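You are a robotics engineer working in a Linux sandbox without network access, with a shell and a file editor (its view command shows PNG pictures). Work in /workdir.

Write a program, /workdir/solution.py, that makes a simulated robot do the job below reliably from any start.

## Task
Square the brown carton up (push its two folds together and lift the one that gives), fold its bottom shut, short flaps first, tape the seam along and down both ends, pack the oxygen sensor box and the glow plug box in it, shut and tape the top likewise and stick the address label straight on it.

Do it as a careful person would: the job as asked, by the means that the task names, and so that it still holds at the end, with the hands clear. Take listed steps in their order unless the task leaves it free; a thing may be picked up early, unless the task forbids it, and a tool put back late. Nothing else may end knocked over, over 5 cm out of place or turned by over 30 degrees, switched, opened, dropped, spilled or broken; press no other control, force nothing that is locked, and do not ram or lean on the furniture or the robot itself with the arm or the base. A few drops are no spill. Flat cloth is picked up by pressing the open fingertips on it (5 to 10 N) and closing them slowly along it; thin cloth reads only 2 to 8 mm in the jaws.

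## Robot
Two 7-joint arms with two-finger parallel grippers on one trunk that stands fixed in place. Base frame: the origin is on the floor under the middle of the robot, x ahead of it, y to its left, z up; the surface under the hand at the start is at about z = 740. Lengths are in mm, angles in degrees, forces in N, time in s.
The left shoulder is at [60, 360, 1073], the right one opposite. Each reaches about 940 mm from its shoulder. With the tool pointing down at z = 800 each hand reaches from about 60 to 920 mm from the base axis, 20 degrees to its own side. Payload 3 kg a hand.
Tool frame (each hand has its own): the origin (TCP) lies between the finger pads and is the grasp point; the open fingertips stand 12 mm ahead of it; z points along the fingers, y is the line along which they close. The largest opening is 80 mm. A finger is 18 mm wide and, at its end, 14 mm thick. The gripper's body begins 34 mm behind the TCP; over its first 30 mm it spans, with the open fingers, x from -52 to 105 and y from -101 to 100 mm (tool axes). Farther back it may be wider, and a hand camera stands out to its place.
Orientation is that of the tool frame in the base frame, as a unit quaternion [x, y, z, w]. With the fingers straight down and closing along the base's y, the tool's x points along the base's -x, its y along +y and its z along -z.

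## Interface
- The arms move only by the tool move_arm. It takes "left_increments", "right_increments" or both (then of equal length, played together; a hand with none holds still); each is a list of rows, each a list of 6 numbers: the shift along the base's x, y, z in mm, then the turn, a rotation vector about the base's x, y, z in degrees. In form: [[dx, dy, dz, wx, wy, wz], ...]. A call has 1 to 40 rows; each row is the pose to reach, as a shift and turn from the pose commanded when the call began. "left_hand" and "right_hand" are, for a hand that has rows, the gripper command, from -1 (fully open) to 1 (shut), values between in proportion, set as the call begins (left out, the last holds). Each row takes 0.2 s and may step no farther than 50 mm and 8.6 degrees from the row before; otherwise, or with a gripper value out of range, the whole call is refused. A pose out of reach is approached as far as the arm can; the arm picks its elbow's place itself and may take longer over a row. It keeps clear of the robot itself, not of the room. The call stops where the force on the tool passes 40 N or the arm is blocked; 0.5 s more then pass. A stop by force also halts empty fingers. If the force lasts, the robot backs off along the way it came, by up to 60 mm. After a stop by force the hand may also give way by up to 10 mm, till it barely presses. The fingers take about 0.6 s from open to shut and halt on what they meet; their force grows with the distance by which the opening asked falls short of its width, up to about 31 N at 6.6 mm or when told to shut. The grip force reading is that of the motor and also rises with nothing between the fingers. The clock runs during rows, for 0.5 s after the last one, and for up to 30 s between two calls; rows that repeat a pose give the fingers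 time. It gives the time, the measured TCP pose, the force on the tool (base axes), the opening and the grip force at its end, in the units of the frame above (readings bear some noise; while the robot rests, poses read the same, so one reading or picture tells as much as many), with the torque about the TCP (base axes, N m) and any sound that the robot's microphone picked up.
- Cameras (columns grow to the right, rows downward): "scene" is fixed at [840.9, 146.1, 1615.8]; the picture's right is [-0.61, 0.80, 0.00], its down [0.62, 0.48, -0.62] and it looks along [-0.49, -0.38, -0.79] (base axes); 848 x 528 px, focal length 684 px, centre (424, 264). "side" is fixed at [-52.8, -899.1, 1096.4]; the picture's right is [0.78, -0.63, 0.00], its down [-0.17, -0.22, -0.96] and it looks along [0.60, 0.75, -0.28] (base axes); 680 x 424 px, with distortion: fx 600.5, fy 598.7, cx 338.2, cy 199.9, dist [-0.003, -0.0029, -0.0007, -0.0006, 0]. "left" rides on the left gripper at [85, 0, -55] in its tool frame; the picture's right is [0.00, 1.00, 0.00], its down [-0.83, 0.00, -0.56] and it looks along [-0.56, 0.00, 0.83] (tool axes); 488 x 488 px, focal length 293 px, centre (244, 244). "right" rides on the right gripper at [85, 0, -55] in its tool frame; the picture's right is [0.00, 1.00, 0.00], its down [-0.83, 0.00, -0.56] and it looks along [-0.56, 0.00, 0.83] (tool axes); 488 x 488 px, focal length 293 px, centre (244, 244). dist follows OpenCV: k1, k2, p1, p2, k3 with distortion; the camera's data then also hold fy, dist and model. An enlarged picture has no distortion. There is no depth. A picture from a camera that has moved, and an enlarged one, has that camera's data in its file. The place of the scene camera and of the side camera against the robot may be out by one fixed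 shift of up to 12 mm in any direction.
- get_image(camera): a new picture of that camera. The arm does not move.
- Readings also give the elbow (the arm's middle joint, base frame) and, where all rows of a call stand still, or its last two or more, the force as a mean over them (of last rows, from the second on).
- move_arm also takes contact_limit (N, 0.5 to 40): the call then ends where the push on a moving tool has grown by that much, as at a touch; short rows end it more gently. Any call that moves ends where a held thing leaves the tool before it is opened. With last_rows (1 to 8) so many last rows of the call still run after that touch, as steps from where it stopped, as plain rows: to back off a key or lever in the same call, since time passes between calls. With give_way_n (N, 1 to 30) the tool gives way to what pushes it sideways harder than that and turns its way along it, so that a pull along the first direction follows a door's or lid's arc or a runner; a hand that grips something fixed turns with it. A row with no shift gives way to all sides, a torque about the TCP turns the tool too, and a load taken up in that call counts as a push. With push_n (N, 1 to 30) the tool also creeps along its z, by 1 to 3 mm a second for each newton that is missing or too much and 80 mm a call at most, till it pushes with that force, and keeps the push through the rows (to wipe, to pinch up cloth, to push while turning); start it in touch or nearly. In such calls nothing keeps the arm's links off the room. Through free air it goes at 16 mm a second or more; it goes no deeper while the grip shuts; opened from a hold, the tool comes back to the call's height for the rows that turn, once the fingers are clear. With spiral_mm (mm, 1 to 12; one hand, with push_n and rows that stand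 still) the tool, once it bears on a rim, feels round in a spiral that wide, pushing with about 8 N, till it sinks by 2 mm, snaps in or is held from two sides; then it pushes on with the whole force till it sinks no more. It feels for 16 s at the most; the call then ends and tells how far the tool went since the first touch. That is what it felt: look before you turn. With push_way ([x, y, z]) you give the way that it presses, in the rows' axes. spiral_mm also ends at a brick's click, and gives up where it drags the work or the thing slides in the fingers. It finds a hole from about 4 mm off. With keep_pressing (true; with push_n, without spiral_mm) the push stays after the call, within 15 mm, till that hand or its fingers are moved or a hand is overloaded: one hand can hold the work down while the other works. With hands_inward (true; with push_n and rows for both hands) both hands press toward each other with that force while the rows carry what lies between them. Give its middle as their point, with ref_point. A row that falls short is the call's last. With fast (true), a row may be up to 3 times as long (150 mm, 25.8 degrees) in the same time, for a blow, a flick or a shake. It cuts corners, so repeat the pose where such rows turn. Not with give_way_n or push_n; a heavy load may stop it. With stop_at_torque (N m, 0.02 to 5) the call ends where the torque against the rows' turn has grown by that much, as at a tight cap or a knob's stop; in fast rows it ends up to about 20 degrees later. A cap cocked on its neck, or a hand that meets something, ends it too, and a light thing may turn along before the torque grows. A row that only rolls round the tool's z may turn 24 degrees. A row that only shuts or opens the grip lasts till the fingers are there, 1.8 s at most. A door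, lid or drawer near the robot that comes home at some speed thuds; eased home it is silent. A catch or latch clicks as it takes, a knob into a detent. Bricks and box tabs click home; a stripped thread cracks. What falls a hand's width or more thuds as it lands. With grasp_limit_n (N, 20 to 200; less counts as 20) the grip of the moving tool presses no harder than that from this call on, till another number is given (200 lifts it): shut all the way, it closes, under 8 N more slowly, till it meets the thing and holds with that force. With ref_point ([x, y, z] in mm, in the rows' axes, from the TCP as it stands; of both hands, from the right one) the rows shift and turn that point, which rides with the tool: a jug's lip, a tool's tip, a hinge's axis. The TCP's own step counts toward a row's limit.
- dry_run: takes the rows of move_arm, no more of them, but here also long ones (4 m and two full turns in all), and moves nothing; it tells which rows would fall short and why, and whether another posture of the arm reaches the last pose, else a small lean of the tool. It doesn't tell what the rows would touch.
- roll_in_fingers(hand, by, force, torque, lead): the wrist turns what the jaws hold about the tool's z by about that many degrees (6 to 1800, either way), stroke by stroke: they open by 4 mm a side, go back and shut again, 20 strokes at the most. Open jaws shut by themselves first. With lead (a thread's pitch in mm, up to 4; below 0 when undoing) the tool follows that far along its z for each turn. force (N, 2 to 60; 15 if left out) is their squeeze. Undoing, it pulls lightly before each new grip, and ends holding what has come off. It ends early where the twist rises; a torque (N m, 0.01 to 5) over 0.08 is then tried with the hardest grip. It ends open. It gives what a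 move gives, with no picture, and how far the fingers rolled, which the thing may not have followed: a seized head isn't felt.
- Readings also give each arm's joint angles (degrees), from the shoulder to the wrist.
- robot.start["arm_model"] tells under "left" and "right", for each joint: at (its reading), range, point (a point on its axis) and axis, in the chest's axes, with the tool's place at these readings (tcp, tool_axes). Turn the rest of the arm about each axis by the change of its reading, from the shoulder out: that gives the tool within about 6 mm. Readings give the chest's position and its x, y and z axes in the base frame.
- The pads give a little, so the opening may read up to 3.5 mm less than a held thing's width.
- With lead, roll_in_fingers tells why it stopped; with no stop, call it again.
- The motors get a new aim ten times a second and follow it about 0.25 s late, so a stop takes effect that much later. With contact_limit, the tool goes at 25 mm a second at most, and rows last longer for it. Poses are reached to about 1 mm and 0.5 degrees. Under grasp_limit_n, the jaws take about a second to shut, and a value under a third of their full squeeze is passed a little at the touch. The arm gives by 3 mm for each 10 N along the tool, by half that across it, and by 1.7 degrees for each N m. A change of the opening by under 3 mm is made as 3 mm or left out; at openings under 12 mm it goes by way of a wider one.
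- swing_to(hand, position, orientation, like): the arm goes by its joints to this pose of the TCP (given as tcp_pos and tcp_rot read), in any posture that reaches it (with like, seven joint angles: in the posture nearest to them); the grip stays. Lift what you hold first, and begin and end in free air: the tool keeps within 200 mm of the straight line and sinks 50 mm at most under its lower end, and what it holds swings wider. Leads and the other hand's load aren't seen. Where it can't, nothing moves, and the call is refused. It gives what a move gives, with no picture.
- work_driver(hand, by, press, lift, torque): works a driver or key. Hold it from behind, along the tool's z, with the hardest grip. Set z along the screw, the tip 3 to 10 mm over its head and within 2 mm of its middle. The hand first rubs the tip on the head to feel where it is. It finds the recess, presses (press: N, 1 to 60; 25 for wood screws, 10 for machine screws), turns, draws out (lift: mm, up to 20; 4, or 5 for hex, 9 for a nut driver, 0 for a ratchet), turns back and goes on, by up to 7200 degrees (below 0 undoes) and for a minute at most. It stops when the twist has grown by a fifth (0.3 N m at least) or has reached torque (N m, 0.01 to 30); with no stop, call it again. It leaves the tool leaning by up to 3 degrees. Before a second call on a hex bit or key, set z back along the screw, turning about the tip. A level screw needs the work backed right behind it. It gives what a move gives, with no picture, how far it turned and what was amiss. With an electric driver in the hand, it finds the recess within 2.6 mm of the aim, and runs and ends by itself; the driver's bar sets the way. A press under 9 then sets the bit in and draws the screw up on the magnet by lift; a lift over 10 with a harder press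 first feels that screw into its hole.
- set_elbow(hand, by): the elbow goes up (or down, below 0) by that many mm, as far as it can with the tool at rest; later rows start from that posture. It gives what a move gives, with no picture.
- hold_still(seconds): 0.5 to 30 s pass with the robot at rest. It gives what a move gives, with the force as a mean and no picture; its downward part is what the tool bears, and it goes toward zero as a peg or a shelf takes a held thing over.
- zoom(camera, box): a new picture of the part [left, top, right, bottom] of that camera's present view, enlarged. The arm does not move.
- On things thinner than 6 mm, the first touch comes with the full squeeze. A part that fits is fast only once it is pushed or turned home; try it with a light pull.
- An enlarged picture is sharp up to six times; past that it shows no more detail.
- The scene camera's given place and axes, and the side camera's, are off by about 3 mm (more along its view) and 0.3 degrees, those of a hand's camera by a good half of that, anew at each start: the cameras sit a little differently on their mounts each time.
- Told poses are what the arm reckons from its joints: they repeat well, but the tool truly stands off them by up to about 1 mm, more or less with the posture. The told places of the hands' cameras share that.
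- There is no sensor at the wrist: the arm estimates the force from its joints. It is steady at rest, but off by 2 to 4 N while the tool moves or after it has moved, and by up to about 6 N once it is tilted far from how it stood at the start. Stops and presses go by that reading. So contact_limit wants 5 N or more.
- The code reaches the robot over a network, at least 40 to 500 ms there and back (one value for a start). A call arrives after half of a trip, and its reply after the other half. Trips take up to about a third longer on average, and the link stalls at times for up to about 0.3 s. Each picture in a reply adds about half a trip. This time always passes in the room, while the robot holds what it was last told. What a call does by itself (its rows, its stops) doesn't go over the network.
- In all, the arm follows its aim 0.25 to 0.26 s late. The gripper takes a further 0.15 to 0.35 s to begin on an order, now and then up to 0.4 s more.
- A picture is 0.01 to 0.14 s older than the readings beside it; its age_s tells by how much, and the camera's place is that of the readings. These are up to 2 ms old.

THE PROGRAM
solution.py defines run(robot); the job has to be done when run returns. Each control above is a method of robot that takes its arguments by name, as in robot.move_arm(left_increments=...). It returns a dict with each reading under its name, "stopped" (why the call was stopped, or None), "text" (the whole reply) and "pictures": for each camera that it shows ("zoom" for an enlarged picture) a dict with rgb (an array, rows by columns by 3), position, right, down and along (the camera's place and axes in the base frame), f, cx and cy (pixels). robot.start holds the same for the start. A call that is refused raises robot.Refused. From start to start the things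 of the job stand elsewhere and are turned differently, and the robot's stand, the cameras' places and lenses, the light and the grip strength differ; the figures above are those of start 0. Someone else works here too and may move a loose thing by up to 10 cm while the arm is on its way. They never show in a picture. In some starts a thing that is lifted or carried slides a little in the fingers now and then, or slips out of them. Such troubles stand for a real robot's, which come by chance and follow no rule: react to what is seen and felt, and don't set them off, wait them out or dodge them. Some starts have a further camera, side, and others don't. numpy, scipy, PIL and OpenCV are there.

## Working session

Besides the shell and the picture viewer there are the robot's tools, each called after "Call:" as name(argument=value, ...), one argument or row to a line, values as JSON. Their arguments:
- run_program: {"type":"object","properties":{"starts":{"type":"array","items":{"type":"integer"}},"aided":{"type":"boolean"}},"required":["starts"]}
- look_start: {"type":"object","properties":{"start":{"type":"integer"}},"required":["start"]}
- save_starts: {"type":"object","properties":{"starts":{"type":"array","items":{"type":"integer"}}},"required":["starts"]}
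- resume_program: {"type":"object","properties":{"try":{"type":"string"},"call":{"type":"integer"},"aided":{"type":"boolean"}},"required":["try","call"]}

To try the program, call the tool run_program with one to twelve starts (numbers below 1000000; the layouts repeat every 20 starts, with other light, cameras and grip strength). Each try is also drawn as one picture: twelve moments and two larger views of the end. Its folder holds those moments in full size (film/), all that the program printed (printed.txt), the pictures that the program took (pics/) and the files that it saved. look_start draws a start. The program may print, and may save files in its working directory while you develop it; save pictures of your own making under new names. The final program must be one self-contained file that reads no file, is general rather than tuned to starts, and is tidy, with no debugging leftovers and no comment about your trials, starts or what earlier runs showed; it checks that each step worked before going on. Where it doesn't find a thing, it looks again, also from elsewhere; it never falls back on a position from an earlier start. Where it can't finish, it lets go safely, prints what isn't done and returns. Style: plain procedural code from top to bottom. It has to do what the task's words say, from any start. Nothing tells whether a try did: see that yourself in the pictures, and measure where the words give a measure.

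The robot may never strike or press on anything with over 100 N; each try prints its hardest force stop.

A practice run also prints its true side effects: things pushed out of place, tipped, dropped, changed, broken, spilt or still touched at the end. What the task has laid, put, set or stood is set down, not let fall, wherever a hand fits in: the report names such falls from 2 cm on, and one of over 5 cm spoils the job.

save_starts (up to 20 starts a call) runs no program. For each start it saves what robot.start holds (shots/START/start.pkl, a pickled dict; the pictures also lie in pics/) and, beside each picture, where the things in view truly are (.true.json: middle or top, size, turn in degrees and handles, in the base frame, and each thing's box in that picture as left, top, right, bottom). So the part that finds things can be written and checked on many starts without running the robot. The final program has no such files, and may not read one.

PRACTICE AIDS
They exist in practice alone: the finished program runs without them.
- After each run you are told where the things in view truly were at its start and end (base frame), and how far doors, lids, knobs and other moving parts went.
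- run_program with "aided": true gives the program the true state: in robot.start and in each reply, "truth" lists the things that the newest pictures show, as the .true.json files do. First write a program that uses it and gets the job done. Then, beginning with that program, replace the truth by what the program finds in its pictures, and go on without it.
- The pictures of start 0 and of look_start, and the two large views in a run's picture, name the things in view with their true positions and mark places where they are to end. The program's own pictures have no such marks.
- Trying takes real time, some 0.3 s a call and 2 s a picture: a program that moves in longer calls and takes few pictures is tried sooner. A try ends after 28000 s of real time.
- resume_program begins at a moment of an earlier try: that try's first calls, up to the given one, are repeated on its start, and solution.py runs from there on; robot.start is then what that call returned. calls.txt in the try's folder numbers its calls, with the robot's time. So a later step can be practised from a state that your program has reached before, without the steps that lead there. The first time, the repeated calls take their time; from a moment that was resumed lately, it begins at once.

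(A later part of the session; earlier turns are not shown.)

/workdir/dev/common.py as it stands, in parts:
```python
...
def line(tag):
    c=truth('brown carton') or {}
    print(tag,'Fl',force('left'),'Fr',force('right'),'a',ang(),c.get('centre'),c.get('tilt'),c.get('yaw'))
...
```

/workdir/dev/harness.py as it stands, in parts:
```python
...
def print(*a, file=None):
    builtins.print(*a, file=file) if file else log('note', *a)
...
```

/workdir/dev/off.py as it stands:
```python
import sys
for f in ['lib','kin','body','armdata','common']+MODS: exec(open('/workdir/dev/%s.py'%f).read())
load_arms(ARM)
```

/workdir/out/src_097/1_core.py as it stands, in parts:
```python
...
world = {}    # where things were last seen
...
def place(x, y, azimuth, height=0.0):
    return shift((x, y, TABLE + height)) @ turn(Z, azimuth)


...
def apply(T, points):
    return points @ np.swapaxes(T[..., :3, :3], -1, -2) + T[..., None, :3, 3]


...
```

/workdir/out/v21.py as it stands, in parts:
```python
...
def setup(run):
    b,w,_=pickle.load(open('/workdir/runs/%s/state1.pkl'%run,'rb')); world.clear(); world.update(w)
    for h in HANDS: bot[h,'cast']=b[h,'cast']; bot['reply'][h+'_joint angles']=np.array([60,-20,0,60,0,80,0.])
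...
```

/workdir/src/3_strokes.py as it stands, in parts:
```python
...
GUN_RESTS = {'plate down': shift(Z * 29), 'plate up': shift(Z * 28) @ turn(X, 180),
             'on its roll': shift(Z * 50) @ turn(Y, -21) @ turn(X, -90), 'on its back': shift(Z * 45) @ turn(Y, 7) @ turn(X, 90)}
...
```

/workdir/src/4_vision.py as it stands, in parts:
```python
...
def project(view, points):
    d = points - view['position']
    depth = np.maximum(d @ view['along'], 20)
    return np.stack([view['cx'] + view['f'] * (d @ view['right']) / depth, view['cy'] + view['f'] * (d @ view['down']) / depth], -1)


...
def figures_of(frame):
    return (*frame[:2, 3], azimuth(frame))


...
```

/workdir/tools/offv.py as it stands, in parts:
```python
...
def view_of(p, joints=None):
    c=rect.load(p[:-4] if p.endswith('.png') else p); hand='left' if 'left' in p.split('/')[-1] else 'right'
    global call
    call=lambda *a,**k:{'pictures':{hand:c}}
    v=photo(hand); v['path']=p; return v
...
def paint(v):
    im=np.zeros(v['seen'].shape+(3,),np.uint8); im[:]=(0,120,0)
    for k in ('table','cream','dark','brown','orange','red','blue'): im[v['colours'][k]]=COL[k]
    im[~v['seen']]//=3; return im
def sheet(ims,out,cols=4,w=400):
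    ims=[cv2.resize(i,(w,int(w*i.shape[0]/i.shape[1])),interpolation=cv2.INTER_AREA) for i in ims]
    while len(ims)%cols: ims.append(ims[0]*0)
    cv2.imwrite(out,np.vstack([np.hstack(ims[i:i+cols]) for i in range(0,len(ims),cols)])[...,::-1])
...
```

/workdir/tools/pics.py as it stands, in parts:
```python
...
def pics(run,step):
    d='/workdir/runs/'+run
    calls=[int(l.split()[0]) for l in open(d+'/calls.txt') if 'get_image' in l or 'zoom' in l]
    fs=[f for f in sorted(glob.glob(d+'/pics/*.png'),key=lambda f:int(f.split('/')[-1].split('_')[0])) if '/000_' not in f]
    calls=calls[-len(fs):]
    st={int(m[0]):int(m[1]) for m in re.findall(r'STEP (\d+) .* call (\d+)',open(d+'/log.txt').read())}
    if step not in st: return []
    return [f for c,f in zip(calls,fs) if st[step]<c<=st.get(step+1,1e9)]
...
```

```bash
cd /workdir && cat src/5_steps.py
```

```text
# ------------------------------------------------------------------ choosing where to work
def rim_points(half, middle=(0, 0)):
    sides = np.linspace(-1, 1, 9)
    return np.array([(middle[0] + half[0] * a, middle[1] + half[1] * b, 12) for a in sides for b in sides if max(abs(a), abs(b)) == 1])


def best_place(azimuths, strokes, means, footprint, support, height=0.0, loads={}):
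    """The place near the carton where it stands free and the arms can play all the strokes, and the one that brings it there."""
    here = world['carton']
    grid = itertools.product(range(320, 721, 20), range(-380, 1, 25), azimuths)
    frames = np.array([here] + [place(*figures) for figures in grid])
    cost = np.linalg.norm(frames[:, :3, 3] - here[:3, 3], axis=1) / 150 + np.linalg.norm(twist(here, frames), axis=1) / 60
    away = np.arange(len(frames)) > 0
    cost += 1.5 * away
    for T, room in ((frames, 25), (blend(np.broadcast_to(here, frames.shape), frames, 0.5), 10)):
        cost += lack(clearance(apply(T, footprint), 0, ('carton',)), room)
    feet = apply(frames, support)
    cost += lack((feet[..., 0] - world['edge'][0] - world['edge'][1] * feet[..., 1]).min(axis=1), 20)
    frames = frames @ shift(Z * height)
    for paths in strokes:
        for poses in at(frames, paths).values():
            alive = cost < 30
            cost[alive] += lack(clearance(apply(poses[:, alive], HAND[:, :3]), HAND[:, 3], ('carton',)).min(axis=0), 12) / 2
    for paths in [*strokes, means]:
        alive = np.argsort(cost)[:700]
        alive = alive[cost[alive] < cost[alive[0]] + 25]
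        frames, cost, away = frames[alive], cost[alive], away[alive]
        cost += rehearse(at(frames, paths), loads=loads if paths is strokes[0] else {})[0] * (away | (paths is not means))
    return frames[cost.argmin()] @ shift(-Z * height)


# ------------------------------------------------------------------ the steps
def at_height(paths, height):
    return {h: [raised(T, height) for T in path] for h, path in paths.items()}


def find_lying():
    return find_carton('lying'), world['figures'][0]


def find_standing(height):
    """The frame in the middle of the standing carton's walls."""
    return raised(find_carton('bottom up' if height == RIM else 'upright'), height)


def note_flaps(short, long):
    note_carton(world['carton'], world['stance'], short, short, long, long, 0)


def first_look():
    views = survey(*FINDERS)
    guesses = [(*(p[:2] + np.array([cos(a), sin(a)]) * WIDTH / 2), a) for p in patches(views, 'brown', 0, 30000) for a in range(10, 180, 20)]
    if not guesses:
        raise Trouble('could not find the carton')
    note_carton(place(*fit_carton(views, lambda: lying_shape(2), guesses, ())[0]), 'lying', 2)


def slide(paths, end):
    """Press on the carton with both hands and slide it over the table."""
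    start = world['carton']
    take_up(start, paths)
    stroke(start, paths, slice(1, 2), speed=150, opening=50)
    stroke(start, paths, slice(2, 3))
    stroke(start, paths, slice(3, 4), speed=10)
    move({h: [bot[h]] * 4 for h in HANDS}, push_n=7)
    move({h: [end @ np.linalg.inv(start) @ bot[h]] for h in HANDS}, swivel=12, push_n=7)
    stroke(end, paths, slice(1, None, -1), speed=100)
    note_carton(end, world['stance'], *world['figures'])


def open_walls(frame, angle):
    frame = frame @ shift(X * drift(angle))
    paths, further = squaring(angle, min(10 + 1.3 * bot['failures'], 12.6)), overbending()
    take_up(frame, paths)
    stroke(frame, paths, slice(1, 2), speed=150, opening=40)
    stroke(frame, paths, slice(2, 3), speed=40)
    stroke(frame, paths, slice(3, 4), speed=15)
    if angle < 8:
        stroke(frame, paths, slice(4, 9), speed=30)
        if np.linalg.norm(reading('right', 'force')) > 18:
            stroke(frame, paths, slice(7, 1, -1), speed=30)
            raise Trouble('the carton tilted and did not open')
    stroke(frame, paths, slice(9 if angle < 8 else 4, None), speed=40)
    for _ in range(2):
        nudge(['right'], Z * 0, push_n=18, push_way=[0, 0, -1], keep_pressing=True)
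    move({'left': [frame @ shift(way) @ paths['left'][-1] for way in ((20, 0, 10), (50, 0, 90), (130, 0, 240))]}, speed=100)
    bot['right'] = frame @ further['right'][0]
    stroke(frame, further, slice(1, 3), speed=35, push_n=15, push_way=[0, 0, -1])
    stroke(frame, further, slice(3, 5), speed=12, push_n=15, push_way=[0, 0, -1])
    call('hold_still', seconds=10 if angle < 8 else 30)
    stroke(frame, further, slice(5, -2), speed=20)
    stroke(frame, further, slice(-2, None), speed=100)
    note_carton(frame @ shift(-X * drift(90)), 'lying', 90)


def square_up():
    frame, angle = find_lying()
    if angle < 8:
        angle, squared = 2, shift(-X * drift(90))
        flat = rim_points(((LENGTH + WIDTH) / 2, RIM), (-WIDTH / 2, 0))
        strokes = [squaring(), overbending(), standing_up(squared, squared)]
        goal = best_place(np.arange(67.5, 121, 7.5), strokes, flat_press(), flat, rim_points((LENGTH / 2, 70)))
        if apart(frame, goal) > 1:
            slide(flat_press(), goal)
            frame = find_lying()[0]
    if angle < 87:
        open_walls(frame, angle)
        frame, angle = find_lying()
    for _ in range(3):
        if 1.2 < abs(angle - 90) < 15:
            paths = trimming(angle)
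            take_up(frame, paths)
            stroke(frame, paths, slice(1, 2), speed=120, opening=40)
            stroke(frame, paths, slice(2, 5), speed=15)
            stroke(frame, paths, slice(5, None), speed=120)
            frame, angle = find_lying()
    if abs(angle - 90) > 3:
        raise Trouble('the walls stand at %.0f degrees' % angle)


def roll(paths):
    take_up(np.eye(4), paths)
    move({h: p[1] for h, p in paths.items()}, speed=80, opening=45)
    stroke(np.eye(4), paths, slice(2, 3))
    stroke(np.eye(4), paths, slice(3, 4), speed=15)
    stroke(np.eye(4), paths, slice(4, -4), speed=75, swivel=20)
    stroke(np.eye(4), paths, slice(-4, -2), speed=25)
    stroke(np.eye(4), paths, slice(-2, None), speed=100)


def stand_bottom_up():
    if bot['failures']:
        find_carton('lying', 'bottom up')
    if world['stance'] == 'lying':
        paths = standing_up(np.eye(4), np.eye(4))
        end = best_place(np.arange(67.5, 121, 7.5), [at_height(pinching(), RIM)], paths, rim_points(HALF), rim_points(HALF))
        roll(standing_up(world['carton'], end))
        note_carton(end, 'bottom up', 0, 0, 0, 0, 0)
        find_carton('bottom up', 'lying')
    if world['stance'] == 'lying':
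        raise Trouble('the carton still lies on its side')


def carry(end, height, spread):
    *bent, skew = world['figures'][2:]
    def lay_out(option):
        return carrying(raised(world['carton'], height), raised(end, height), *option, spread, skew if abs(skew) > 2 else 0, bent)
    paths = lay_out(easiest(list(itertools.product((1, -1), (85, 62, 100, -85))), lay_out))
    take_up(np.eye(4), paths)
    stroke(np.eye(4), paths, slice(1, 2), speed=120, opening=80)
    feel_way(np.eye(4), paths, slice(2, 3))
    jaws(HANDS, 0)
    if not all(1.5 < reading(h, 'opening') < 6 for h in HANDS):
        raise Trouble('a flap is not between the fingers')
    stroke(np.eye(4), paths, slice(3, 6), speed=60, swivel=20)
    stroke(np.eye(4), paths, slice(6, -1), speed=25, swivel=15)
    note_carton(end, world['stance'], *world['figures'])
    jaws(HANDS, 80)
    stroke(np.eye(4), paths, slice(-1, None), speed=120)


def spread_long_flaps(height, *further):
    """Bring the carton to where the short flaps can be folded, and bend the long ones out of the hands' way."""
    if bot['failures']:
        find_standing(height)
    strokes = [short_flap_folding(1), pinching(True), *further]
    carry(best_place(np.arange(40, 76, 5), strokes, pinching(), rim_points(HALF), rim_points(HALF), height), height, True)


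def fold_short_flaps(height):
    if bot['failures']:
        spread_long_flaps(height)
    frame, paths = find_standing(height), short_flap_folding(1)
    take_up(frame, paths)
    stroke(frame, paths, slice(1, 2), speed=120, opening=80)
    stroke(frame, paths, slice(2, 10))
    stroke(frame, paths, slice(10, 15), speed=20)
    call('hold_still', seconds=1 + 3 * bot['failures'])
    stroke(frame, paths, slice(15, -1), speed=30)
    stroke(frame, paths, slice(-1, None), speed=150)
    find_standing(height)
    if min(world['figures'][:2]) < 50:
        raise Trouble('a short flap did not stay down')
    note_carton(world['carton'], world['stance'], 90, 90, *world['figures'][2:])


def fold_long_flaps(height):
    """Bring the carton to where it can be taped, and fold."""
    if bot['failures']:
        fold_short_flaps(height)
    goal = best_place(np.arange(7, 43, 3.5), [taping_paths(), long_flap_folding()], pinching(), rim_points(HALF), rim_points((90, 50)),
                      height, {'right': GUN_LOAD})
    if apart(goal, world['carton']) > 1:
        carry(goal, height, False)
    frame, paths = find_standing(height), long_flap_folding()
    take_up(frame, paths)
    stroke(frame, paths, slice(1, 2), speed=120, opening=80)
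    feel_way(frame, paths, slice(2, 9), 18)
    stroke(frame, paths, slice(9, 11), speed=20)
    call('hold_still', seconds=6)
    stroke(frame, paths, slice(11, -1), speed=30)
    stroke(frame, paths, slice(-1, None), speed=150)
    note_flaps(90, 50)


def come_over(name, paths):
    """Bring the open hand over a thing, and lower as long as its camera shows the thing where it was; gives the thing's frame."""
    (hand, poses), = paths.items()
    for _ in range(4):
        take_up(world[name], paths, ignore=(name,))
        jaws([hand], 80)
        for row in range(2):
            expected = world[name]
            stroke(expected, paths, slice(row, row + 1), speed=120)
            found = FINDERS[name]([photo(hand)])
            if found is None or apart(found @ poses[2], expected @ poses[2]) > 20:
                break
            world[name] = blend(expected, found, 0.5) if row else found
        else:
            return world[name]
        stroke(expected, paths, slice(1), speed=120)
        if found is None:
            survey(name)
        else:
            world[name] = found
    raise Trouble('could not get over the ' + name)


def holds_gun():
    return 18 < reading('right', 'opening') < 27


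def take_gun():
    paths = picking(GUN_GRIP, 'right')
    frame = come_over('tape gun', paths)
    world.setdefault('home', frame)
    feel_way(frame, paths, slice(2, 3))
    jaws(['right'], 0, grasp_limit_n=200)
    jaws(['right'], 0)
    if not holds_gun():
        raise Trouble('the handle is not between the fingers')
    bot['right', 'load'], bot['right', 'busy'] = GUN_LOAD, True
    world['blocks'].pop('tape gun', None)
    stroke(frame, paths, slice(1, None, -1), speed=100)


def return_gun():
    paths = picking(world['home'] @ GUN_GRIP, 'right')
    take_up(np.eye(4), paths, loads={'right': GUN_LOAD}, ignore=())
    stroke(np.eye(4), paths, slice(1, 2), speed=100)
    move({'right': raised(paths['right'][2], 12)})
    move({'right': raised(paths['right'][2], -4)}, speed=15, contact_limit=8)
    jaws(['right'], 80)
    bot['right', 'load'], bot['right', 'busy'] = NO_LOAD, False
    stroke(np.eye(4), paths, slice(1, None, -1), speed=100)
    world['tape gun'] = find_gun([photo('right')])


def bear_down(force):
    """Step the gun down until it presses with a force."""
    nudge(['right'], Z * -1, speed=15)
    free, push = reading('right', 'force')[2], 0
    for _ in range(14):
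        nudge(['right'], Z * (-2 if push < force - 4 else -1))
        push = reading('right', 'force')[2] - free
        if push > force:
            return
    raise Trouble('the roller does not meet the carton')


def tape_seam(height):
    frame, legs, slip = raised(world['carton'], height), taping(), np.eye(4)

    def play(name, speed, **options):
        holds, guns = legs[name]
        paths = {'left': [holding(*key) for key in holds], 'right': [gun_at(*key) @ slip for key in guns]}
        bot['heard'].clear()
        stroke(frame, {h: path for h, path in paths.items() if path}, speed=speed, **options)
    take_up(frame, taping_paths(), loads={'right': GUN_LOAD})
    play('astride', 60, opening=80)
    play('hold', 30, opening=14)
    play('to wall', 80)
    play('up', 25)
    bear_down(7)
    slip = np.linalg.solve(frame @ gun_at(*legs['on top'][1][0]), bot['right'])
    log('note slip', slip[:3, 3])
    play('first part', 30)
    play('make way', 120)
    play('second part', 30)
    play('come back', 100)
    play('hold again', 25)
    play('down', 25)
    play('cut', 30, swivel=12)
    play('leave', 80)


def tape(height):
    find_standing(height)
    take_gun()
    tape_seam(height)
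    return_gun()


def turn_on_end():
    start, here = find_carton('bottom up', 'on end'), np.eye(4)
    if world['stance'] == 'bottom up':
        goal = best_place(np.arange(-10, 21, 5), [turning_on_end(here, here), righting()], shut_press(RIM),
                          rim_points((155, HALF[1]), (18, 0)), rim_points((60, 60)))
        if apart(start, goal) > 1:
            slide(shut_press(RIM), goal)
            start = find_carton('bottom up')
        roll(turning_on_end(start, goal))
        note_carton(goal, 'on end')
        find_carton('on end', 'bottom up')
    if world['stance'] == 'bottom up':
        raise Trouble('the carton still stands bottom up')


def set_upright():
    if bot['failures']:
        find_carton('on end', 'upright')
    if world['stance'] == 'on end':
        frame, paths = world['carton'], righting()
        take_up(frame, paths)
        stroke(frame, paths, slice(1, 3), speed=80, opening=50)
        feel_way(frame, paths, slice(3, 4))
        jaws(['left'], 0)
        if not 1.5 < reading('left', 'opening') < 6:
            raise Trouble('the flap is not between the fingers')
        stroke(frame, paths, slice(4, -2), swivel=15)
        note_carton(frame @ shift(X * 50), 'upright', 0, 0, 0, 0, 0)
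        jaws(['left'], 50)
        stroke(frame, paths, slice(-2, None), speed=80)
        find_carton('upright', 'on end')
    if world['stance'] == 'on end':
        raise Trouble('the carton still stands on end')


def pack(name):
    (length, width, height), colour = BOXES[name]
    floor = BOARD + sum(world['packed'].values())
    frame = find_standing(HALF[2])
    world[name] = easiest([world[name] @ turn(Z, a) for a in (0, 180)], lambda pose: picking(pose @ BOX_GRIP, 'left'), ignore=(name,))
    paths = picking(BOX_GRIP, 'left')
    box = come_over(name, paths)
    feel_way(box, paths, slice(2, 3))
    jaws(['left'], 0, grasp_limit_n=20)
    jaws(['left'], 0)
    held = reading('left', 'opening')
    if not height - 5 < held < width + 2:
        raise Trouble('the %s is not between the fingers' % name)
    bot['left', 'load'], bot['left', 'busy'] = BOX_LOAD, True
    world['blocks'].pop(name)
    stroke(box, paths, slice(1, None, -1), speed=100)
    paths = packing(floor, easiest([1, -1], lambda camera: {h: frame @ p for h, p in packing(floor, camera).items()}))
    take_up(frame, paths, loads={'left': BOX_LOAD})
    goal = frame @ paths['left'][2]
    if move({'left': raised(goal, 10)}, contact_limit=15):
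        raise Trouble('the %s met something on its way in' % name)
    move({'left': raised(goal, -8)}, speed=15, contact_limit=6)
    jaws(['left'], 80, grasp_limit_n=200)
    bot['left', 'load'], bot['left', 'busy'] = NO_LOAD, False
    world['packed'][name] = width + height - held
    stroke(frame, paths, slice(1, None, -1), speed=80)
    top = corners((-width / 2, -length / 2, 0), (width / 2, length / 2, 0))
    if share(photo('left'), colour, [top], raised(frame, floor + height - HALF[2])) < 0.3:
        raise Trouble('the %s is not where it was put' % name)


def find_shut():
    return raised(find_carton('shut'), HALF[2])


def take_label():
    paths = peeling()
    feeder = come_over('feeder', paths)
    stroke(feeder, paths, slice(2, 3), opening=36)
    feel_way(feeder, paths, slice(3, 5), speed=20)
    stroke(feeder, paths, slice(5, 6), speed=12, opening=0)
    jaws(['right'], 0)
    stroke(feeder, paths, slice(6, None), speed=40)
    bot['right', 'load'], bot['right', 'busy'] = LABEL_LOAD, True


def place_for_label():
    find_shut()
    goal = best_place(np.arange(30, 76, 5), [labelling(), smoothing()], shut_press(0), rim_points(HALF), rim_points((90, 50)), HALF[2])
    if apart(goal, world['carton']) > 1:
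        slide(shut_press(HALF[2]), goal)
        find_shut()


def stick_label():
    frame, paths = raised(world['carton'], HALF[2]), labelling()
    take_up(frame, paths, loads={'right': LABEL_LOAD})
    jaws(['left'], 20)
    stroke(frame, paths, slice(1, 2), speed=100)
    stroke(frame, paths, slice(2, 3), speed=25)
    stroke(frame, paths, slice(3, 7), speed=20)
    jaws(['right'], 24)
    bot['right', 'load'], bot['right', 'busy'] = NO_LOAD, False
    stroke(frame, paths, slice(7, 9), speed=15)
    stroke(frame, paths, slice(9, None), speed=80)


def smooth_label():
    frame, paths = raised(world['carton'], HALF[2]), smoothing()
    take_up(frame, paths)
    stroke(frame, paths, slice(1, 2), speed=60, opening=26)
    stroke(frame, paths, slice(2, -1), speed=20)
    stroke(frame, paths, slice(-1, None), speed=100)


def let_go():
    """After a trouble: draw the hands back and up, with the tape gun only if it is still held."""
    for h in HANDS:
        bot[h] = measured(h)
        if bot[h, 'busy'] and not (h == 'right' and holds_gun()):
            bot[h, 'load'], bot[h, 'busy'] = NO_LOAD, False
        if not bot[h, 'busy']:
            jaws([h], 80)
    for h in HANDS:
        back = bot[h] @ shift(Z * (0 if bot[h, 'busy'] else -30))
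        try:
            move({h: [back, raised(back, np.clip(TABLE + 330 - back[2, 3], 40, 200))]}, speed=80)
        except Trouble as trouble:
            print('the %s hand drew back only in part: %s' % (h, trouble))
    if bot['right', 'busy']:
        return_gun()


def attempt(step):
    """Every step begins by looking at how things stand, so one that fails is simply begun again."""
    for bot['failures'] in range(5):
        try:
            if bot['failures']:
                let_go()
            return step()
        except (Trouble, bot['robot'].Refused) as trouble:
            last = trouble
            print('trouble:', trouble)
    raise Trouble(last)


STEPS = [('find the things', first_look),
         ('square the carton', square_up),
         ('stand it bottom up', stand_bottom_up),
         ('open the bottom', lambda: spread_long_flaps(RIM)),
         ('fold the short bottom flaps', lambda: fold_short_flaps(RIM)),
         ('fold the long bottom flaps', lambda: fold_long_flaps(RIM)),
         ('tape the bottom', lambda: tape(RIM)),
         ('turn the carton on end', turn_on_end),
         ('set it upright', set_upright),
         ('open the top', lambda: spread_long_flaps(HALF[2], packing(BOARD))),
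         ('pack the oxygen sensor box', lambda: pack('oxygen sensor box')),
         ('pack the glow plug box', lambda: pack('glow plug box')),
         ('fold the short top flaps', lambda: fold_short_flaps(HALF[2])),
         ('fold the long top flaps', lambda: fold_long_flaps(HALF[2])),
         ('tape the top', lambda: tape(HALF[2])),
         ('turn the carton for the label', place_for_label),
         ('stick the label on', lambda: (take_label(), stick_label())),
         ('smooth the label', smooth_label)]


def begin(robot):
    bot.update(robot=robot, reply=robot.start, heard=[], failures=0)
    world.update(blocks={'trunk': [block(np.eye(4), (-400, -130, 0), (-60, 130, 1700))]}, packed={})
    load_arms(robot.start)
    for h in HANDS:
        bot[h], bot[h, 'load'], bot[h, 'busy'] = measured(h), NO_LOAD, False
```

```bash
cd /workdir && cat dev/harness.py tools/build.py tools/ed.py; cat dev/x_flip.py; cat out/v21.py; cat tools/off.py tools/offv.py; cat tools/sum.sh tools/lg.sh tools/go.sh tools/pics.py; df -h . | tail -1; nproc
```

```text
# ---- development harness
import pickle, time, base64, traceback
np.set_printoptions(precision=1, suppress=True, linewidth=200)
DEV = dict(calls=0, truth={})
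class Proxy:
    def __init__(s, r): s.r = r; s.start = r.start; s.Refused = r.Refused
    def __getattr__(s, n):
        def f(**k):
            r = getattr(s.r, n)(**k)
            DEV['calls'] += 1
            DEV['fresh'] = [x['name'] for x in r.get('truth') or []]
            for x in r.get('truth') or []:
                old = DEV['truth'].get(x['name'])
                if old and x['name'] in (*BOXES, 'red tape gun', 'label feeder', 'leaflet') and not any(bot[h, 'busy'] for h in HANDS) and x['name'] not in world['packed'] and np.linalg.norm(np.subtract(old['centre'], x['centre'])) > 4:
                    log('note MOVED #%d' % DEV['calls'], x['name'], old['centre'], old['yaw'], '->', x['centre'], x['yaw'], x['tilt'])
                DEV['truth'][x['name']] = x
            skip = ('stops so far', 't:', 'left_', 'right_', 'chest', 'left joints allow', 'right joints allow', 'hardest press')
            e = [l[:150] for l in r['text'].split('\n') if l and not l.startswith(skip)] if n in ('move_arm', 'swing_to') else []
            if n in ('move_arm', 'swing_to'):
                log('  #%d %s L%s F%s o%.0f R%s F%s o%.1f %s' % (DEV['calls'], n[:5], np.round(r['left_tcp_pos']), np.round(r['left_force']), r['left_opening'], np.round(r['right_tcp_pos']), np.round(r['right_force']), r['right_opening'], e or ''), np.round(r['right_wrist_torque'], 1) if bot['right', 'busy'] else '', near(r), short_truth() if VERBOSE else '')
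            return r
        return f
def log(*a):
    with open('log.txt', 'a') as f: print(*a, file=f)
import builtins
def say(*a):
    log(*a); builtins.print(*a)
def print(*a, file=None):
    builtins.print(*a, file=file) if file else log('note', *a)
def joints_text():
    return ' '.join('%s=%.0f' % (''.join(w[0] for w in n.split()[2:]), x['now']) for n, x in sorted(DEV['truth'].items()) if 'now' in x)
def true_carton():
    t = DEV['truth']; w = [t.get('brown carton' + k) for k in ('', ' back wall')]
    if not all(w): return ''
    return 'true front %s yaw %s tilt %s mid %s' % (w[0]['centre'], w[0]['yaw'], w[0]['tilt'], (np.array(w[0]['centre']) + w[1]['centre']) / 2)
def wrap(name, after):
    inner = globals()[name]
    def f(*a, **k):
        t = time.process_time(); r = inner(*a, **k); after(r, time.process_time() - t, *a); return r
    globals()[name] = f
def fig(T): return None if T is None else np.r_[T[:2, 3], azimuth(T)]
wrap('fit', lambda r, t, *a: log('  fit', r[0], 'q%.2f %.1fs' % (r[1], t)))
wrap('find_carton', lambda r, t, *a: log(' carton', world['stance'], fig(r), np.array(world['figures']), true_carton(), flaps_text()))
wrap('best_place', lambda r, t, *a: log(' place', fig(r), '%.0fs' % t))
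wrap('rehearse', lambda r, t, *a: log('  rehearse n%d best %.1f' % (len(r[0]), r[0].min())))
def after_survey(r, t, *a):
    log(' edge', world['edge'])
    for k, n in (('tape gun', 'red tape gun'), ('feeder', 'label feeder'), ('leaflet', 'leaflet'), *zip(BOXES, BOXES)):
        x = DEV['truth'].get(n, {}); log(' ', k, fig(world.get(k)), 'true', x.get('centre'), x.get('yaw'))
wrap('survey', after_survey)
def run(robot):
    if STATE:
        b, w, DEV['calls'] = pickle.loads(base64.b64decode(STATE)); bot.update(b); bot.setdefault('failures', 0); world.setdefault('skew', 0); world.update(w); world['packed'] = world['packed'] or {}; bot['robot'] = Proxy(robot)
        if 'left_tcp_pos' in robot.start: bot['reply'] = robot.start
    else: begin(Proxy(robot))
    for i, (name, step) in list(enumerate(STEPS))[FIRST:LAST]:
        b = {k: v for k, v in bot.items() if k != 'robot'}; b['reply'] = {k: v for k, v in b['reply'].items() if k not in ('pictures', 'truth')}
        pickle.dump((b, world, DEV['calls']), open('state%d.pkl' % i, 'wb'))
        log('STEP', i, name, 'call', DEV['calls'], 't', bot['reply']['t'])
        try:
            (attempt(step) if RETRY else step())
        except Exception as e:
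            say('FAILED', i, name, repr(e)[:150]); log(traceback.format_exc()); return
    b = {k: v for k, v in bot.items() if k != 'robot'}; b['reply'] = {k: v for k, v in b['reply'].items() if k not in ('pictures', 'truth')}
    pickle.dump((b, world, DEV['calls']), open('state%d.pkl' % (i + 1), 'wb'))
    import resource; say('DONE to', i, 'call', DEV['calls'], 'MB', resource.getrusage(0).ru_maxrss // 1024, 'cpu', int(time.process_time()))
def enter(robot):
    b, w, DEV['calls'] = pickle.loads(base64.b64decode(STATE)); bot.update(b); bot.setdefault('failures', 0); world.setdefault('skew', 0); world.update(w); world['packed'] = world['packed'] or {}; bot['robot'] = Proxy(robot)
    if 'left_tcp_pos' in robot.start: bot['reply'] = robot.start
    else: call('hold_still', seconds=0.5)
    for h in HANDS: bot[h] = measured(h)
def show(tag='', names=('lw',)):
    t = DEV['truth'].get('brown carton', {})
    log(tag, 'front', t.get('centre'), t.get('yaw'), 'tilt', t.get('tilt'), [w for w in joints_text().split() if w.split('=')[0] in names])
def zoom_at(cam, at, size, name):
    v = call('get_image', camera=cam)['pictures'][cam]; c = project(v, np.array(at, float)); r = size * v['f'] / ((at - v['position']) @ v['along']) / 2
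    z = call('zoom', camera=cam, box=[int(max(0, c[0] - r)), int(max(0, c[1] - r)), int(min(v['rgb'].shape[1], c[0] + r)), int(min(v['rgb'].shape[0], c[1] + r))])
    cv2.imwrite(name + '.png', z['pictures']['zoom']['rgb'][..., ::-1])

def near(r):
    g = gap(*[balls(h, np.array(r[h + '_joint angles']), bot[h, 'load']) for h in HANDS])
    return 'gap%.0f' % g if g < 40 else ''
def short_truth():
    name = {2: 'brown carton inside', 3: 'address label', 4: 'red tape gun'}.get(VERBOSE, 'brown carton')
    t = DEV['truth'].get(name, {})
    text = '%s %s t%s ' % (np.array(t.get('centre', t.get('top', []))), t.get('yaw'), t.get('tilt')) + ' '.join(w for w in joints_text().split() if VERBOSE < 3 and w[:2] not in ('bw', 'rw') and abs(float(w.split('=')[1])) > 1.9 and abs(float(w.split('=')[1]) - 90) > 1.1)
    if name not in DEV['fresh']: text = '?' + text
    old, DEV['text'] = DEV.get('text'), text
    return '| ' + text if text != old else ''
def flaps_text():
    return ' '.join(w for w in joints_text().split() if w[:2] not in ('bw', 'rw') and abs(float(w.split('=')[1])) > 1 and abs(float(w.split('=')[1]) - 90) > 1.1)
FINDERS['tape gun'] = lambda v: find_gun(v)
wrap('find_gun', lambda r, t, *a: log(' gun', fig(r), DEV['truth'].get('red tape gun', {}).get('centre'), DEV['truth'].get('red tape gun', {}).get('yaw')))

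def inspect_tape(height, tag='i'):
    f=raised(world['carton'],height)
    for k,(x,side,hands) in enumerate(((-123,azimuth(f)+180,['right']),(123,azimuth(f)+40,['left']))):
        h=hands[0]; target=apply(f,np.array([[x*0.8,0,40.]]))[0]
        def lay_out(o): return {h:[camera_pose(target,side+o[0],o[1],o[2])]}
        take_up(np.eye(4),lay_out(easiest([(a,b,c) for a in (0,-25,25,-50) for b in (50,40) for c in (260,330)],lay_out,ignore=())),ignore=())
        jaws([h],80); v=photo(h); cv2.imwrite('%s%d.png'%(tag,k),v['rgb'][...,::-1])

_travel=travel
def travel(goals):
    direct=[[(h, goals[h]) for h in order] for order in itertools.permutations(goals)]
    r=max(room_on_way(l) for l in direct)
    if r<15: log('note direct room %.0f'%r)
    _travel(goals)

FINDERS['feeder'] = lambda v: find_feeder(v)
wrap('find_feeder', lambda r, t, *a: log(' feeder', fig(r), DEV['truth'].get('label feeder', {}).get('centre'), DEV['truth'].get('label feeder', {}).get('yaw')))
"""build.py [from=RUN:STEP] [last=N] [retry=1] [verbose=1] [extra=file] | final"""
import sys,glob,base64,pickle,ast
o=dict(a.split('=') for a in sys.argv[1:] if '=' in a)
s=''.join(open(f).read() for f in sorted(glob.glob('/workdir/src/[0-9]*.py')))
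if 'final' not in sys.argv:
    state,first='',0
    if 'from' in o:
        r,first=o['from'].split(':'); d=glob.glob('/workdir/runs/%s_*'%r)[0]
        raw=open('%s/state%s.pkl'%(d,first),'rb').read(); state=base64.b64encode(raw).decode()
        print('resume',d.split('/')[-1],'call',pickle.loads(raw)[2])
    s+='\nSTATE=%r\nFIRST,LAST,RETRY,VERBOSE=%s,%s,%s,%s\n'%(state,first,o.get('last',99),o.get('retry',0),o.get('verbose',0))+open('/workdir/dev/harness.py').read()
    if 'extra' in o: s+=open(o['extra']).read()
ast.parse(s); open('/workdir/solution.py','w').write(s)
def sub(f,a,b,n=1):
    s=open(f).read(); assert s.count(a)>=1,(f,a); open(f,'w').write(s.replace(a,b) if n==0 else s.replace(a,b,n))
def between(f,a,b,new):
    s=open(f).read(); i=s.index(a); j=s.index(b,i); open(f,'w').write(s[:i]+new+s[j:])
C,A,S,V,P=['/workdir/src/'+f for f in ('1_core.py','2_arms.py','3_strokes.py','4_vision.py','5_steps.py')]
def flip(y):
    paths=hanging(y); frame=come_over('tape gun',paths)
    feel_way(frame,paths,slice(2,3)); jaws(['right'],0,grasp_limit_n=20); jaws(['right'],0)
    world['blocks'].pop('tape gun'); bot['right','busy']=True
    for i in range(3,6): stroke(frame,paths,slice(i,i+1),speed=60); peek()
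    paths=laying()
    goal=easiest([world['home']@turn(Z,a) for a in (0,180)],lambda f:{'right':f@paths['right']})
    take_up(goal,paths); peek()
    for i in range(1,8): stroke(goal,paths,slice(i,i+1),speed=50); peek()
    jaws(['right'],80,grasp_limit_n=200); bot['right','busy']=False
    stroke(goal,paths,slice(8,None),speed=100); log('goal',fig(goal))
    survey('tape gun'); log('rest',world['gun rest'])
def peek():
    call('get_image',camera='left'); t=DEV['truth'].get('red tape gun',{}); log('   gun',t.get('centre'),t.get('yaw'),t.get('tilt'),'red tape gun' in DEV['fresh'],bot['reply']['right_gripper_force'])
def experiment():
    world['home']=world['tape gun']
    flip(-16.5); flip(16.5)
_take_up=take_up
def take_up(frame,paths,**k):
    _take_up(frame,paths,**k)
    if list(paths)==['right'] and not bot['right','busy'] and abs(bot['left'][1,3]-100)>1:
        _take_up(np.eye(4),{'left':[camera_pose(world['home'][:3,3]+Z*150,100,65,750)]}); bot['left','busy']=False
STEPS[1:]=[('flip',experiment)]
import sys; sys.argv=['x']
exec(open('/workdir/tools/offv.py').read())
from pics import pics
def setup(run):
    b,w,_=pickle.load(open('/workdir/runs/%s/state1.pkl'%run,'rb')); world.clear(); world.update(w)
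    for h in HANDS: bot[h,'cast']=b[h,'cast']; bot['reply'][h+'_joint angles']=np.array([60,-20,0,60,0,80,0.])
_fit=fit
def fit(*a,**k):
    r=_fit(*a,**k); print('   ',r[0],'q%.2f'%r[1]); return r
ims=[]
def test(run,fs,forget=False):
    setup(run)
    if forget: world.pop('tape gun')
    vs=[view_of(f) for f in fs]; print(run,[f.split('/')[-1] for f in fs]); p=find_gun(vs)
    print(' ->',None if p is None else (world['gun rest'],np.array(figures_of(p))))
    v=vs[-1]; im=paint(v)
    if p is not None:
        m=outline(v,gun_shape(world['gun rest']),p); cv2.drawContours(im,cv2.findContours(m,cv2.RETR_EXTERNAL,cv2.CHAIN_APPROX_SIMPLE)[0],-1,(0,255,255),3)
    ims.append(im)
if __name__=='__main__':
    f=pics('098_start1',1)
    for k in range(3): test('098_start1',f[k:k+1])
    f=pics('097_start9',6)
    test('097_start9',f[2:3]);test('097_start9',f[3:4]);test('097_start9',f[6:7]);test('097_start9',f[7:11])
    f=pics('097_start6',14); test('097_start6',f[7:9])
    sheet(ims,'/workdir/out/t.png',4,400)
import glob,pickle,time,sys
for f in sorted(glob.glob('/workdir/src/[0-9]*.py')): exec(compile(open(f).read(),f,'exec'))
np.set_printoptions(precision=1,suppress=True,linewidth=200)
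st=pickle.load(open('/workdir/shots/0/start.pkl','rb')); load_arms(st); bot['reply']=dict(st); world['blocks']={}
for h in HANDS: bot[h,'load']=NO_LOAD; bot[h,'busy']=False; bot['reply'][h+'_joint angles']=REST
def table(name,fn,xs,ys,azs):
    t=time.time(); C=[(x,y,a) for a in azs for x in xs for y in ys]
    cost=fn(C).reshape(len(azs),len(xs),len(ys))
    print('##',name,'%.1fs'%(time.time()-t),'cols y',ys,'az',azs)
    for i,x in enumerate(xs): print(x,' | '.join(''.join('%3s'%('#' if c>=99 else '%d'%c) for c in cost[k,i]) for k in range(len(azs))))
def set_layout(n,boxes=True):
    """obstacles of layout n from the saved truth"""
    sys.path.insert(0,'/workdir/tools'); from layouts import layout
    t=layout(n); world['blocks']={}
    for k,name in (('oxygen sensor box',)*2,('glow plug box',)*2):
        if boxes: s=np.array(BOXES[name][0]); world['blocks'][name]=[block(place(*t[k]['centre'][:2],t[k]['yaw']),s*(-.5,-.5,0),s*(.5,.5,1))]
    f=t.get('label feeder',dict(centre=(863,80),yaw=-90)); p=place(*f['centre'][:2],f['yaw']+90)
    world['blocks']['feeder']=[block(p,FEEDER_HALF*(-1,-1,0),FEEDER_HALF*(1,1,2)),block(p,(-83,-38,70),(31,38,75))]; world['feeder']=p
    edge={14:490,10:420,9:385,11:350,17:400,1:260,3:285,2:215,12:230,19:215,18:255,6:215,15:235,13:195,8:200}.get(n,185); world['edge']=(edge,0)
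    l=t.get('leaflet',dict(centre=(edge+585,f['centre'][1]-340),yaw=-90)); x,y,z=LEAFLET_HALF
    lean=place(*l['centre'][:2],l['yaw']+90)@shift(Z*z)@turn(Y,np.degrees(np.arctan2(x,z))); world['blocks']['leaflet']=[block(lean,(0,-y,-np.hypot(x,z)),(40,y,np.hypot(x,z)))]
exec(open('/workdir/tools/off.py').read())
sys.path.insert(0,'/workdir/tools'); import rect,json
world['packed']=[]
def view_of(p, joints=None):
    c=rect.load(p[:-4] if p.endswith('.png') else p); hand='left' if 'left' in p.split('/')[-1] else 'right'
    global call
    call=lambda *a,**k:{'pictures':{hand:c}}
    v=photo(hand); v['path']=p; return v
COL=dict(table=(128,128,128),cream=(255,240,160),brown=(150,100,30),orange=(255,140,0),red=(255,0,0),blue=(0,0,255),dark=(60,0,60),white=(255,255,255))
def paint(v):
    im=np.zeros(v['seen'].shape+(3,),np.uint8); im[:]=(0,120,0)
    for k in ('table','cream','dark','brown','orange','red','blue'): im[v['colours'][k]]=COL[k]
    im[~v['seen']]//=3; return im
def sheet(ims,out,cols=4,w=400):
    ims=[cv2.resize(i,(w,int(w*i.shape[0]/i.shape[1])),interpolation=cv2.INTER_AREA) for i in ims]
    while len(ims)%cols: ims.append(ims[0]*0)
    cv2.imwrite(out,np.vstack([np.hstack(ims[i:i+cols]) for i in range(0,len(ims),cols)])[...,::-1])
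def truth_of(n):
    t={}
    for f in glob.glob('/workdir/shots/%d/pics/*.true.json'%(n%20)):
        d=json.load(open(f)); d=d if isinstance(d,list) else d.get('things',d)
        for x in d: t[x['name']]=x
    return t
def survey_of(d,k=4):
    for h in HANDS: bot.pop((h,'cast'),None)
    world.clear(); world.update(blocks={},packed=[])
    return [f for f in sorted(glob.glob(d+'/pics/*.png')) if '/000_' not in f][:k]
SETS=sorted(glob.glob('/workdir/runs/04[78]_start*'))
#!/bin/sh
# one-line-per-event summary of a run (default newest)
d=${1:-$(basename $(ls -d /workdir/runs/* | tail -1))}
W=400 /workdir/tools/lg.sh $d | grep -e STEP -e '^ carton' -e FAIL -e '^ place' -e heard -e rehearse -e stopped -e 'out of reach' -e '^ note' | grep -v 'rehearse n[0-9]* best [0-4]\.' | sed -E 's/true front \[[^]]*\] //; s/tilt [0-9]+ //; s/move_ //; s/\| .*//' | cut -c1-${W:-170}
#!/bin/sh
d=$(ls -d /workdir/runs/$1* | head -1)
grep -v -e 'rehearse' -e '^  File' -e '^    ' -e Traceback $d/log.txt | sed -E -e 's/\.( |\])/\1/g' -e 's/\[ */[/g' -e 's/  */ /g' -e 's/-0( |\])/0\1/g' | cut -c1-${W:-170}
#!/bin/sh
# shortened log of the newest run
d=$(ls -d /workdir/runs/* | tail -1); W=${W:-200} /workdir/tools/lg.sh $(basename $d) | grep -v -e 'swing.*o[0-9]* *$' -e '^ fit' | sed -E 's/move_ //'
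"""pics.py RUN STEP -> the pictures of that step"""
import sys,glob,re
def pics(run,step):
    d='/workdir/runs/'+run
    calls=[int(l.split()[0]) for l in open(d+'/calls.txt') if 'get_image' in l or 'zoom' in l]
    fs=[f for f in sorted(glob.glob(d+'/pics/*.png'),key=lambda f:int(f.split('/')[-1].split('_')[0])) if '/000_' not in f]
    calls=calls[-len(fs):]
    st={int(m[0]):int(m[1]) for m in re.findall(r'STEP (\d+) .* call (\d+)',open(d+'/log.txt').read())}
    if step not in st: return []
    return [f for c,f in zip(calls,fs) if st[step]<c<=st.get(step+1,1e9)]
if __name__=='__main__': print(' '.join(pics(sys.argv[1],int(sys.argv[2]))))
/dev/vda        252G  2.1G   80G   3% /
2
```

```bash
cd /workdir && cat > out/v22.py <<'EOF'
exec(open('/workdir/out/v21.py').read().split("if __name__")[0])
f=pics('099_start1',1); print(len(f),[x.split('/')[-1] for x in f])
vs=[]
setup('099_start1')
for p in f[-4:]:
    v=view_of(p); vs+= [v['rgb'],paint(v)]
sheet([cv2.resize(i,(488,488)) for i in vs],'/workdir/out/t.png',4,400)
EOF
python3 out/v22.py; W=160 tools/lg.sh 099 | tail -30
```

```text
37 ['021_right.png', '024_right.png', '030_left.png', '033_left.png', '035_left.png', '039_left.png', '041_left.png', '044_left.png', '046_left.png', '049_left.png', '051_left.png', '053_left.png', '056_left.png', '064_left.png', '065_right.png', '070_left.png', '071_right.png', '080_right.png', '086_left.png', '087_right.png', '092_left.png', '093_right.png', '102_right.png', '108_left.png', '109_right.png', '113_left.png', '114_right.png', '122_right.png', '128_left.png', '129_right.png', '134_left.png', '135_right.png', '143_right.png', '149_left.png', '150_right.png', '155_left.png', '156_right.png']
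 #114 swing L[435 -66 1230] F[-2 1 4] o80 R[450 -565 1000] F[1 0 0] o80.0 
 #115 move_ L[436 -66 1229] F[-3 -1 3] o80 R[450 -565 1000] F[1 0 0] o80.0 
 #116 move_ L[436 -66 1229] F[-3 -1 3] o80 R[450 -565 1000] F[1 0 -1] o80.0 
 #117 move_ L[436 -66 1229] F[-3 -1 2] o80 R[450 -565 1000] F[1 0 -1] o80.0 
 fit [474.7 -471.5 105.8] q0.27 0.2s
 fit [513.3 -519.1 315.1] q0.31 0.2s
 fit [469.1 -483.5 121.1] q0.27 0.2s
 fit [467.2 -481.6 117.9] q0.26 0.2s
 gun None [526.0, -603.0, 767.0] 172.0
 #119 move_ L[436 -66 1229] F[-2 -1 3] o80 R[450 -565 1000] F[1 0 -1] o80.0 
 #120 swing L[400 20 1220] F[-2 -2 0] o80 R[450 -565 1000] F[1 0 -1] o80.0 
 #121 swing L[400 20 1220] F[-1 0 -1] o80 R[400 -460 1220] F[1 -2 -1] o80.0 | ?[526 -603 767] 172.0 t176 
 #122 move_ L[400 20 1220] F[-2 0 -1] o80 R[401 -460 1220] F[0 -2 -1] o80.0 
 #125 swing L[540 20 1220] F[-2 0 2] o80 R[400 -460 1220] F[0 -2 -1] o80.0 
 #126 swing L[540 21 1220] F[-1 0 0] o80 R[540 -460 1220] F[-1 -3 1] o80.0 
 #127 move_ L[540 20 1220] F[-1 0 -1] o80 R[540 -460 1221] F[-1 -3 1] o80.0 
 fit [389.6 -228.3 64.9] q0.30 1.0s
 fit [585.2 -586.9 -1.9] q0.47 0.9s
 fit [455.3 -210.1 11.7] q0.30 1.2s
 fit [457.5 -214.1 29.3] q0.30 1.1s
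 gun [585.2 -586.9 -1.9] [526.0, -603.0, 767.0] 172.0
 edge (np.int64(280), np.float64(0.0))
 tape gun [585.2 -586.9 -1.9] true [526.0, -603.0, 767.0] 172.0
 feeder [610.9 47.9 24.6] true [613.0, 49.0, 777.0] -65.0
 leaflet [862.6 -196.9 12.3] true None None
 oxygen sensor box [400.5 19.1 -62.7] true [401.0, 19.0, 760.0] 117.0
 glow plug box [453.1 200.8 44.3] true [454.0, 201.0, 757.0] 45.0
FAILED 1 flip Trouble('could not get over the tape gun')
<run_path>.Trouble: could not get over the tape gun
```

View /workdir/out/t.png

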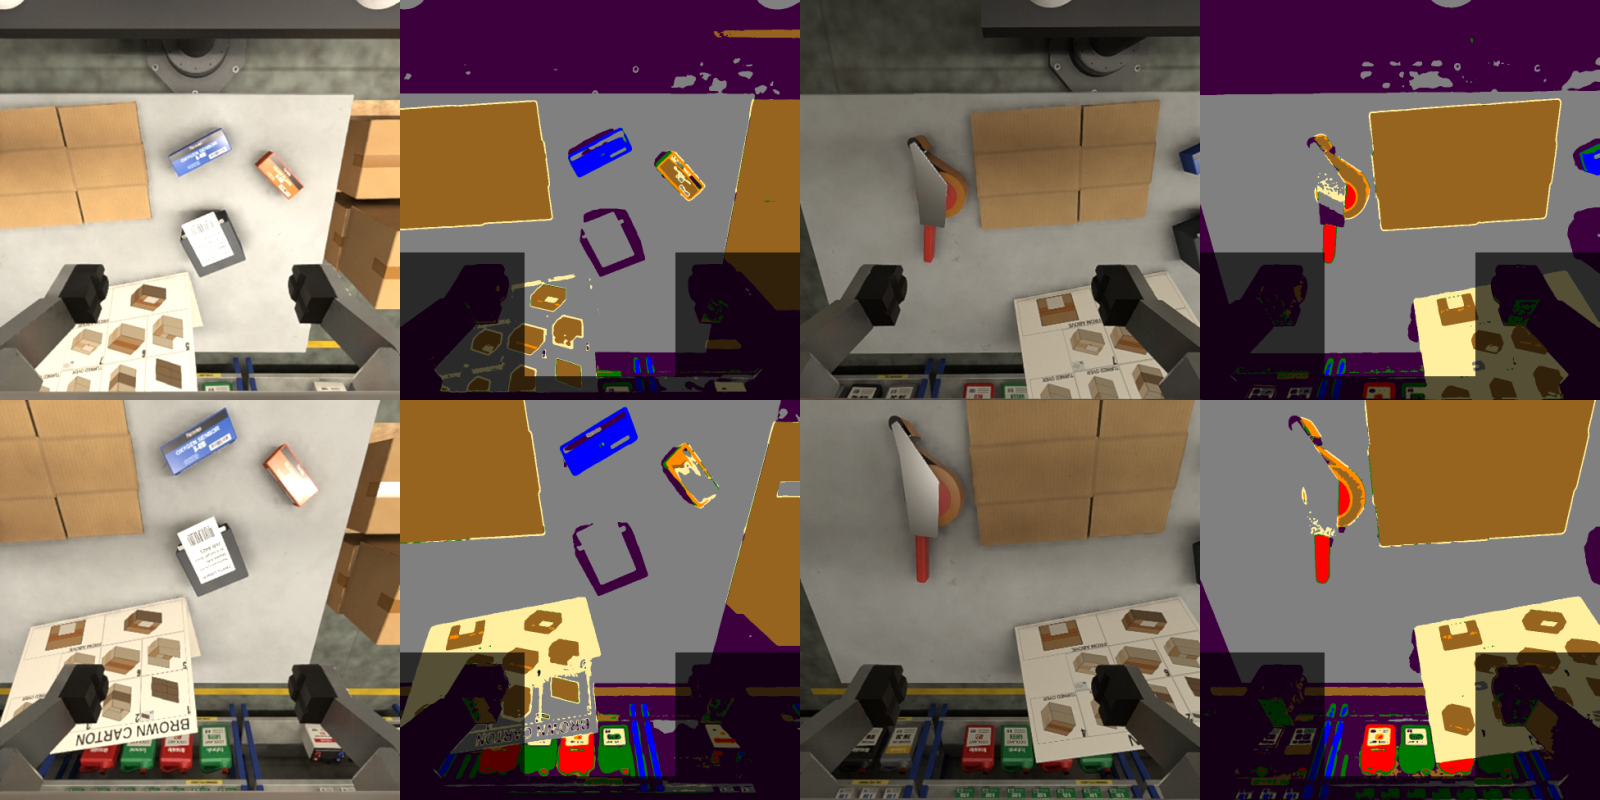

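```bash
cd /workdir && cat > out/v23.py <<'EOF'
exec(open('/workdir/out/v21.py').read().split("if __name__")[0])
def rectify(v,pose,z):
    u,w=np.meshgrid(np.arange(-170,170,.5),np.arange(90,-90,-.5))
    P=apply(pose,np.stack([u,w,0*u+z],-1)); px=project(v,P).astype(np.float32)-.5
    im=cv2.remap(v['rgb'],px[...,0],px[...,1],cv2.INTER_CUBIC)
    for a in range(-160,170,20): cv2.line(im,(int((a+170)*2),0),(int((a+170)*2),8 if a%100 else 20),(0,0,255),1)
    for a in range(-80,90,20): cv2.line(im,(0,int((90-a)*2)),(8 if a else 20,int((90-a)*2)),(0,0,255),1)
    return im
f=pics('099_start1',1); setup('099_start1')
pose=place(526,-603,172)@GUN_RESTS['plate up']
out=[]
for p in (f[-1],f[-5],):
    v=view_of(p)
    out+=[rectify(v,pose,-29),rectify(v,pose,-15)]
v=view_of(f[0]); pose=place(*figures_of(world['tape gun']))@GUN_RESTS['plate down']
out+=[rectify(v,pose,-28),rectify(v,pose,24)]
sheet(out,'/workdir/out/t.png',2,680)
EOF
python3 out/v23.py
```

```text
(no output)
```

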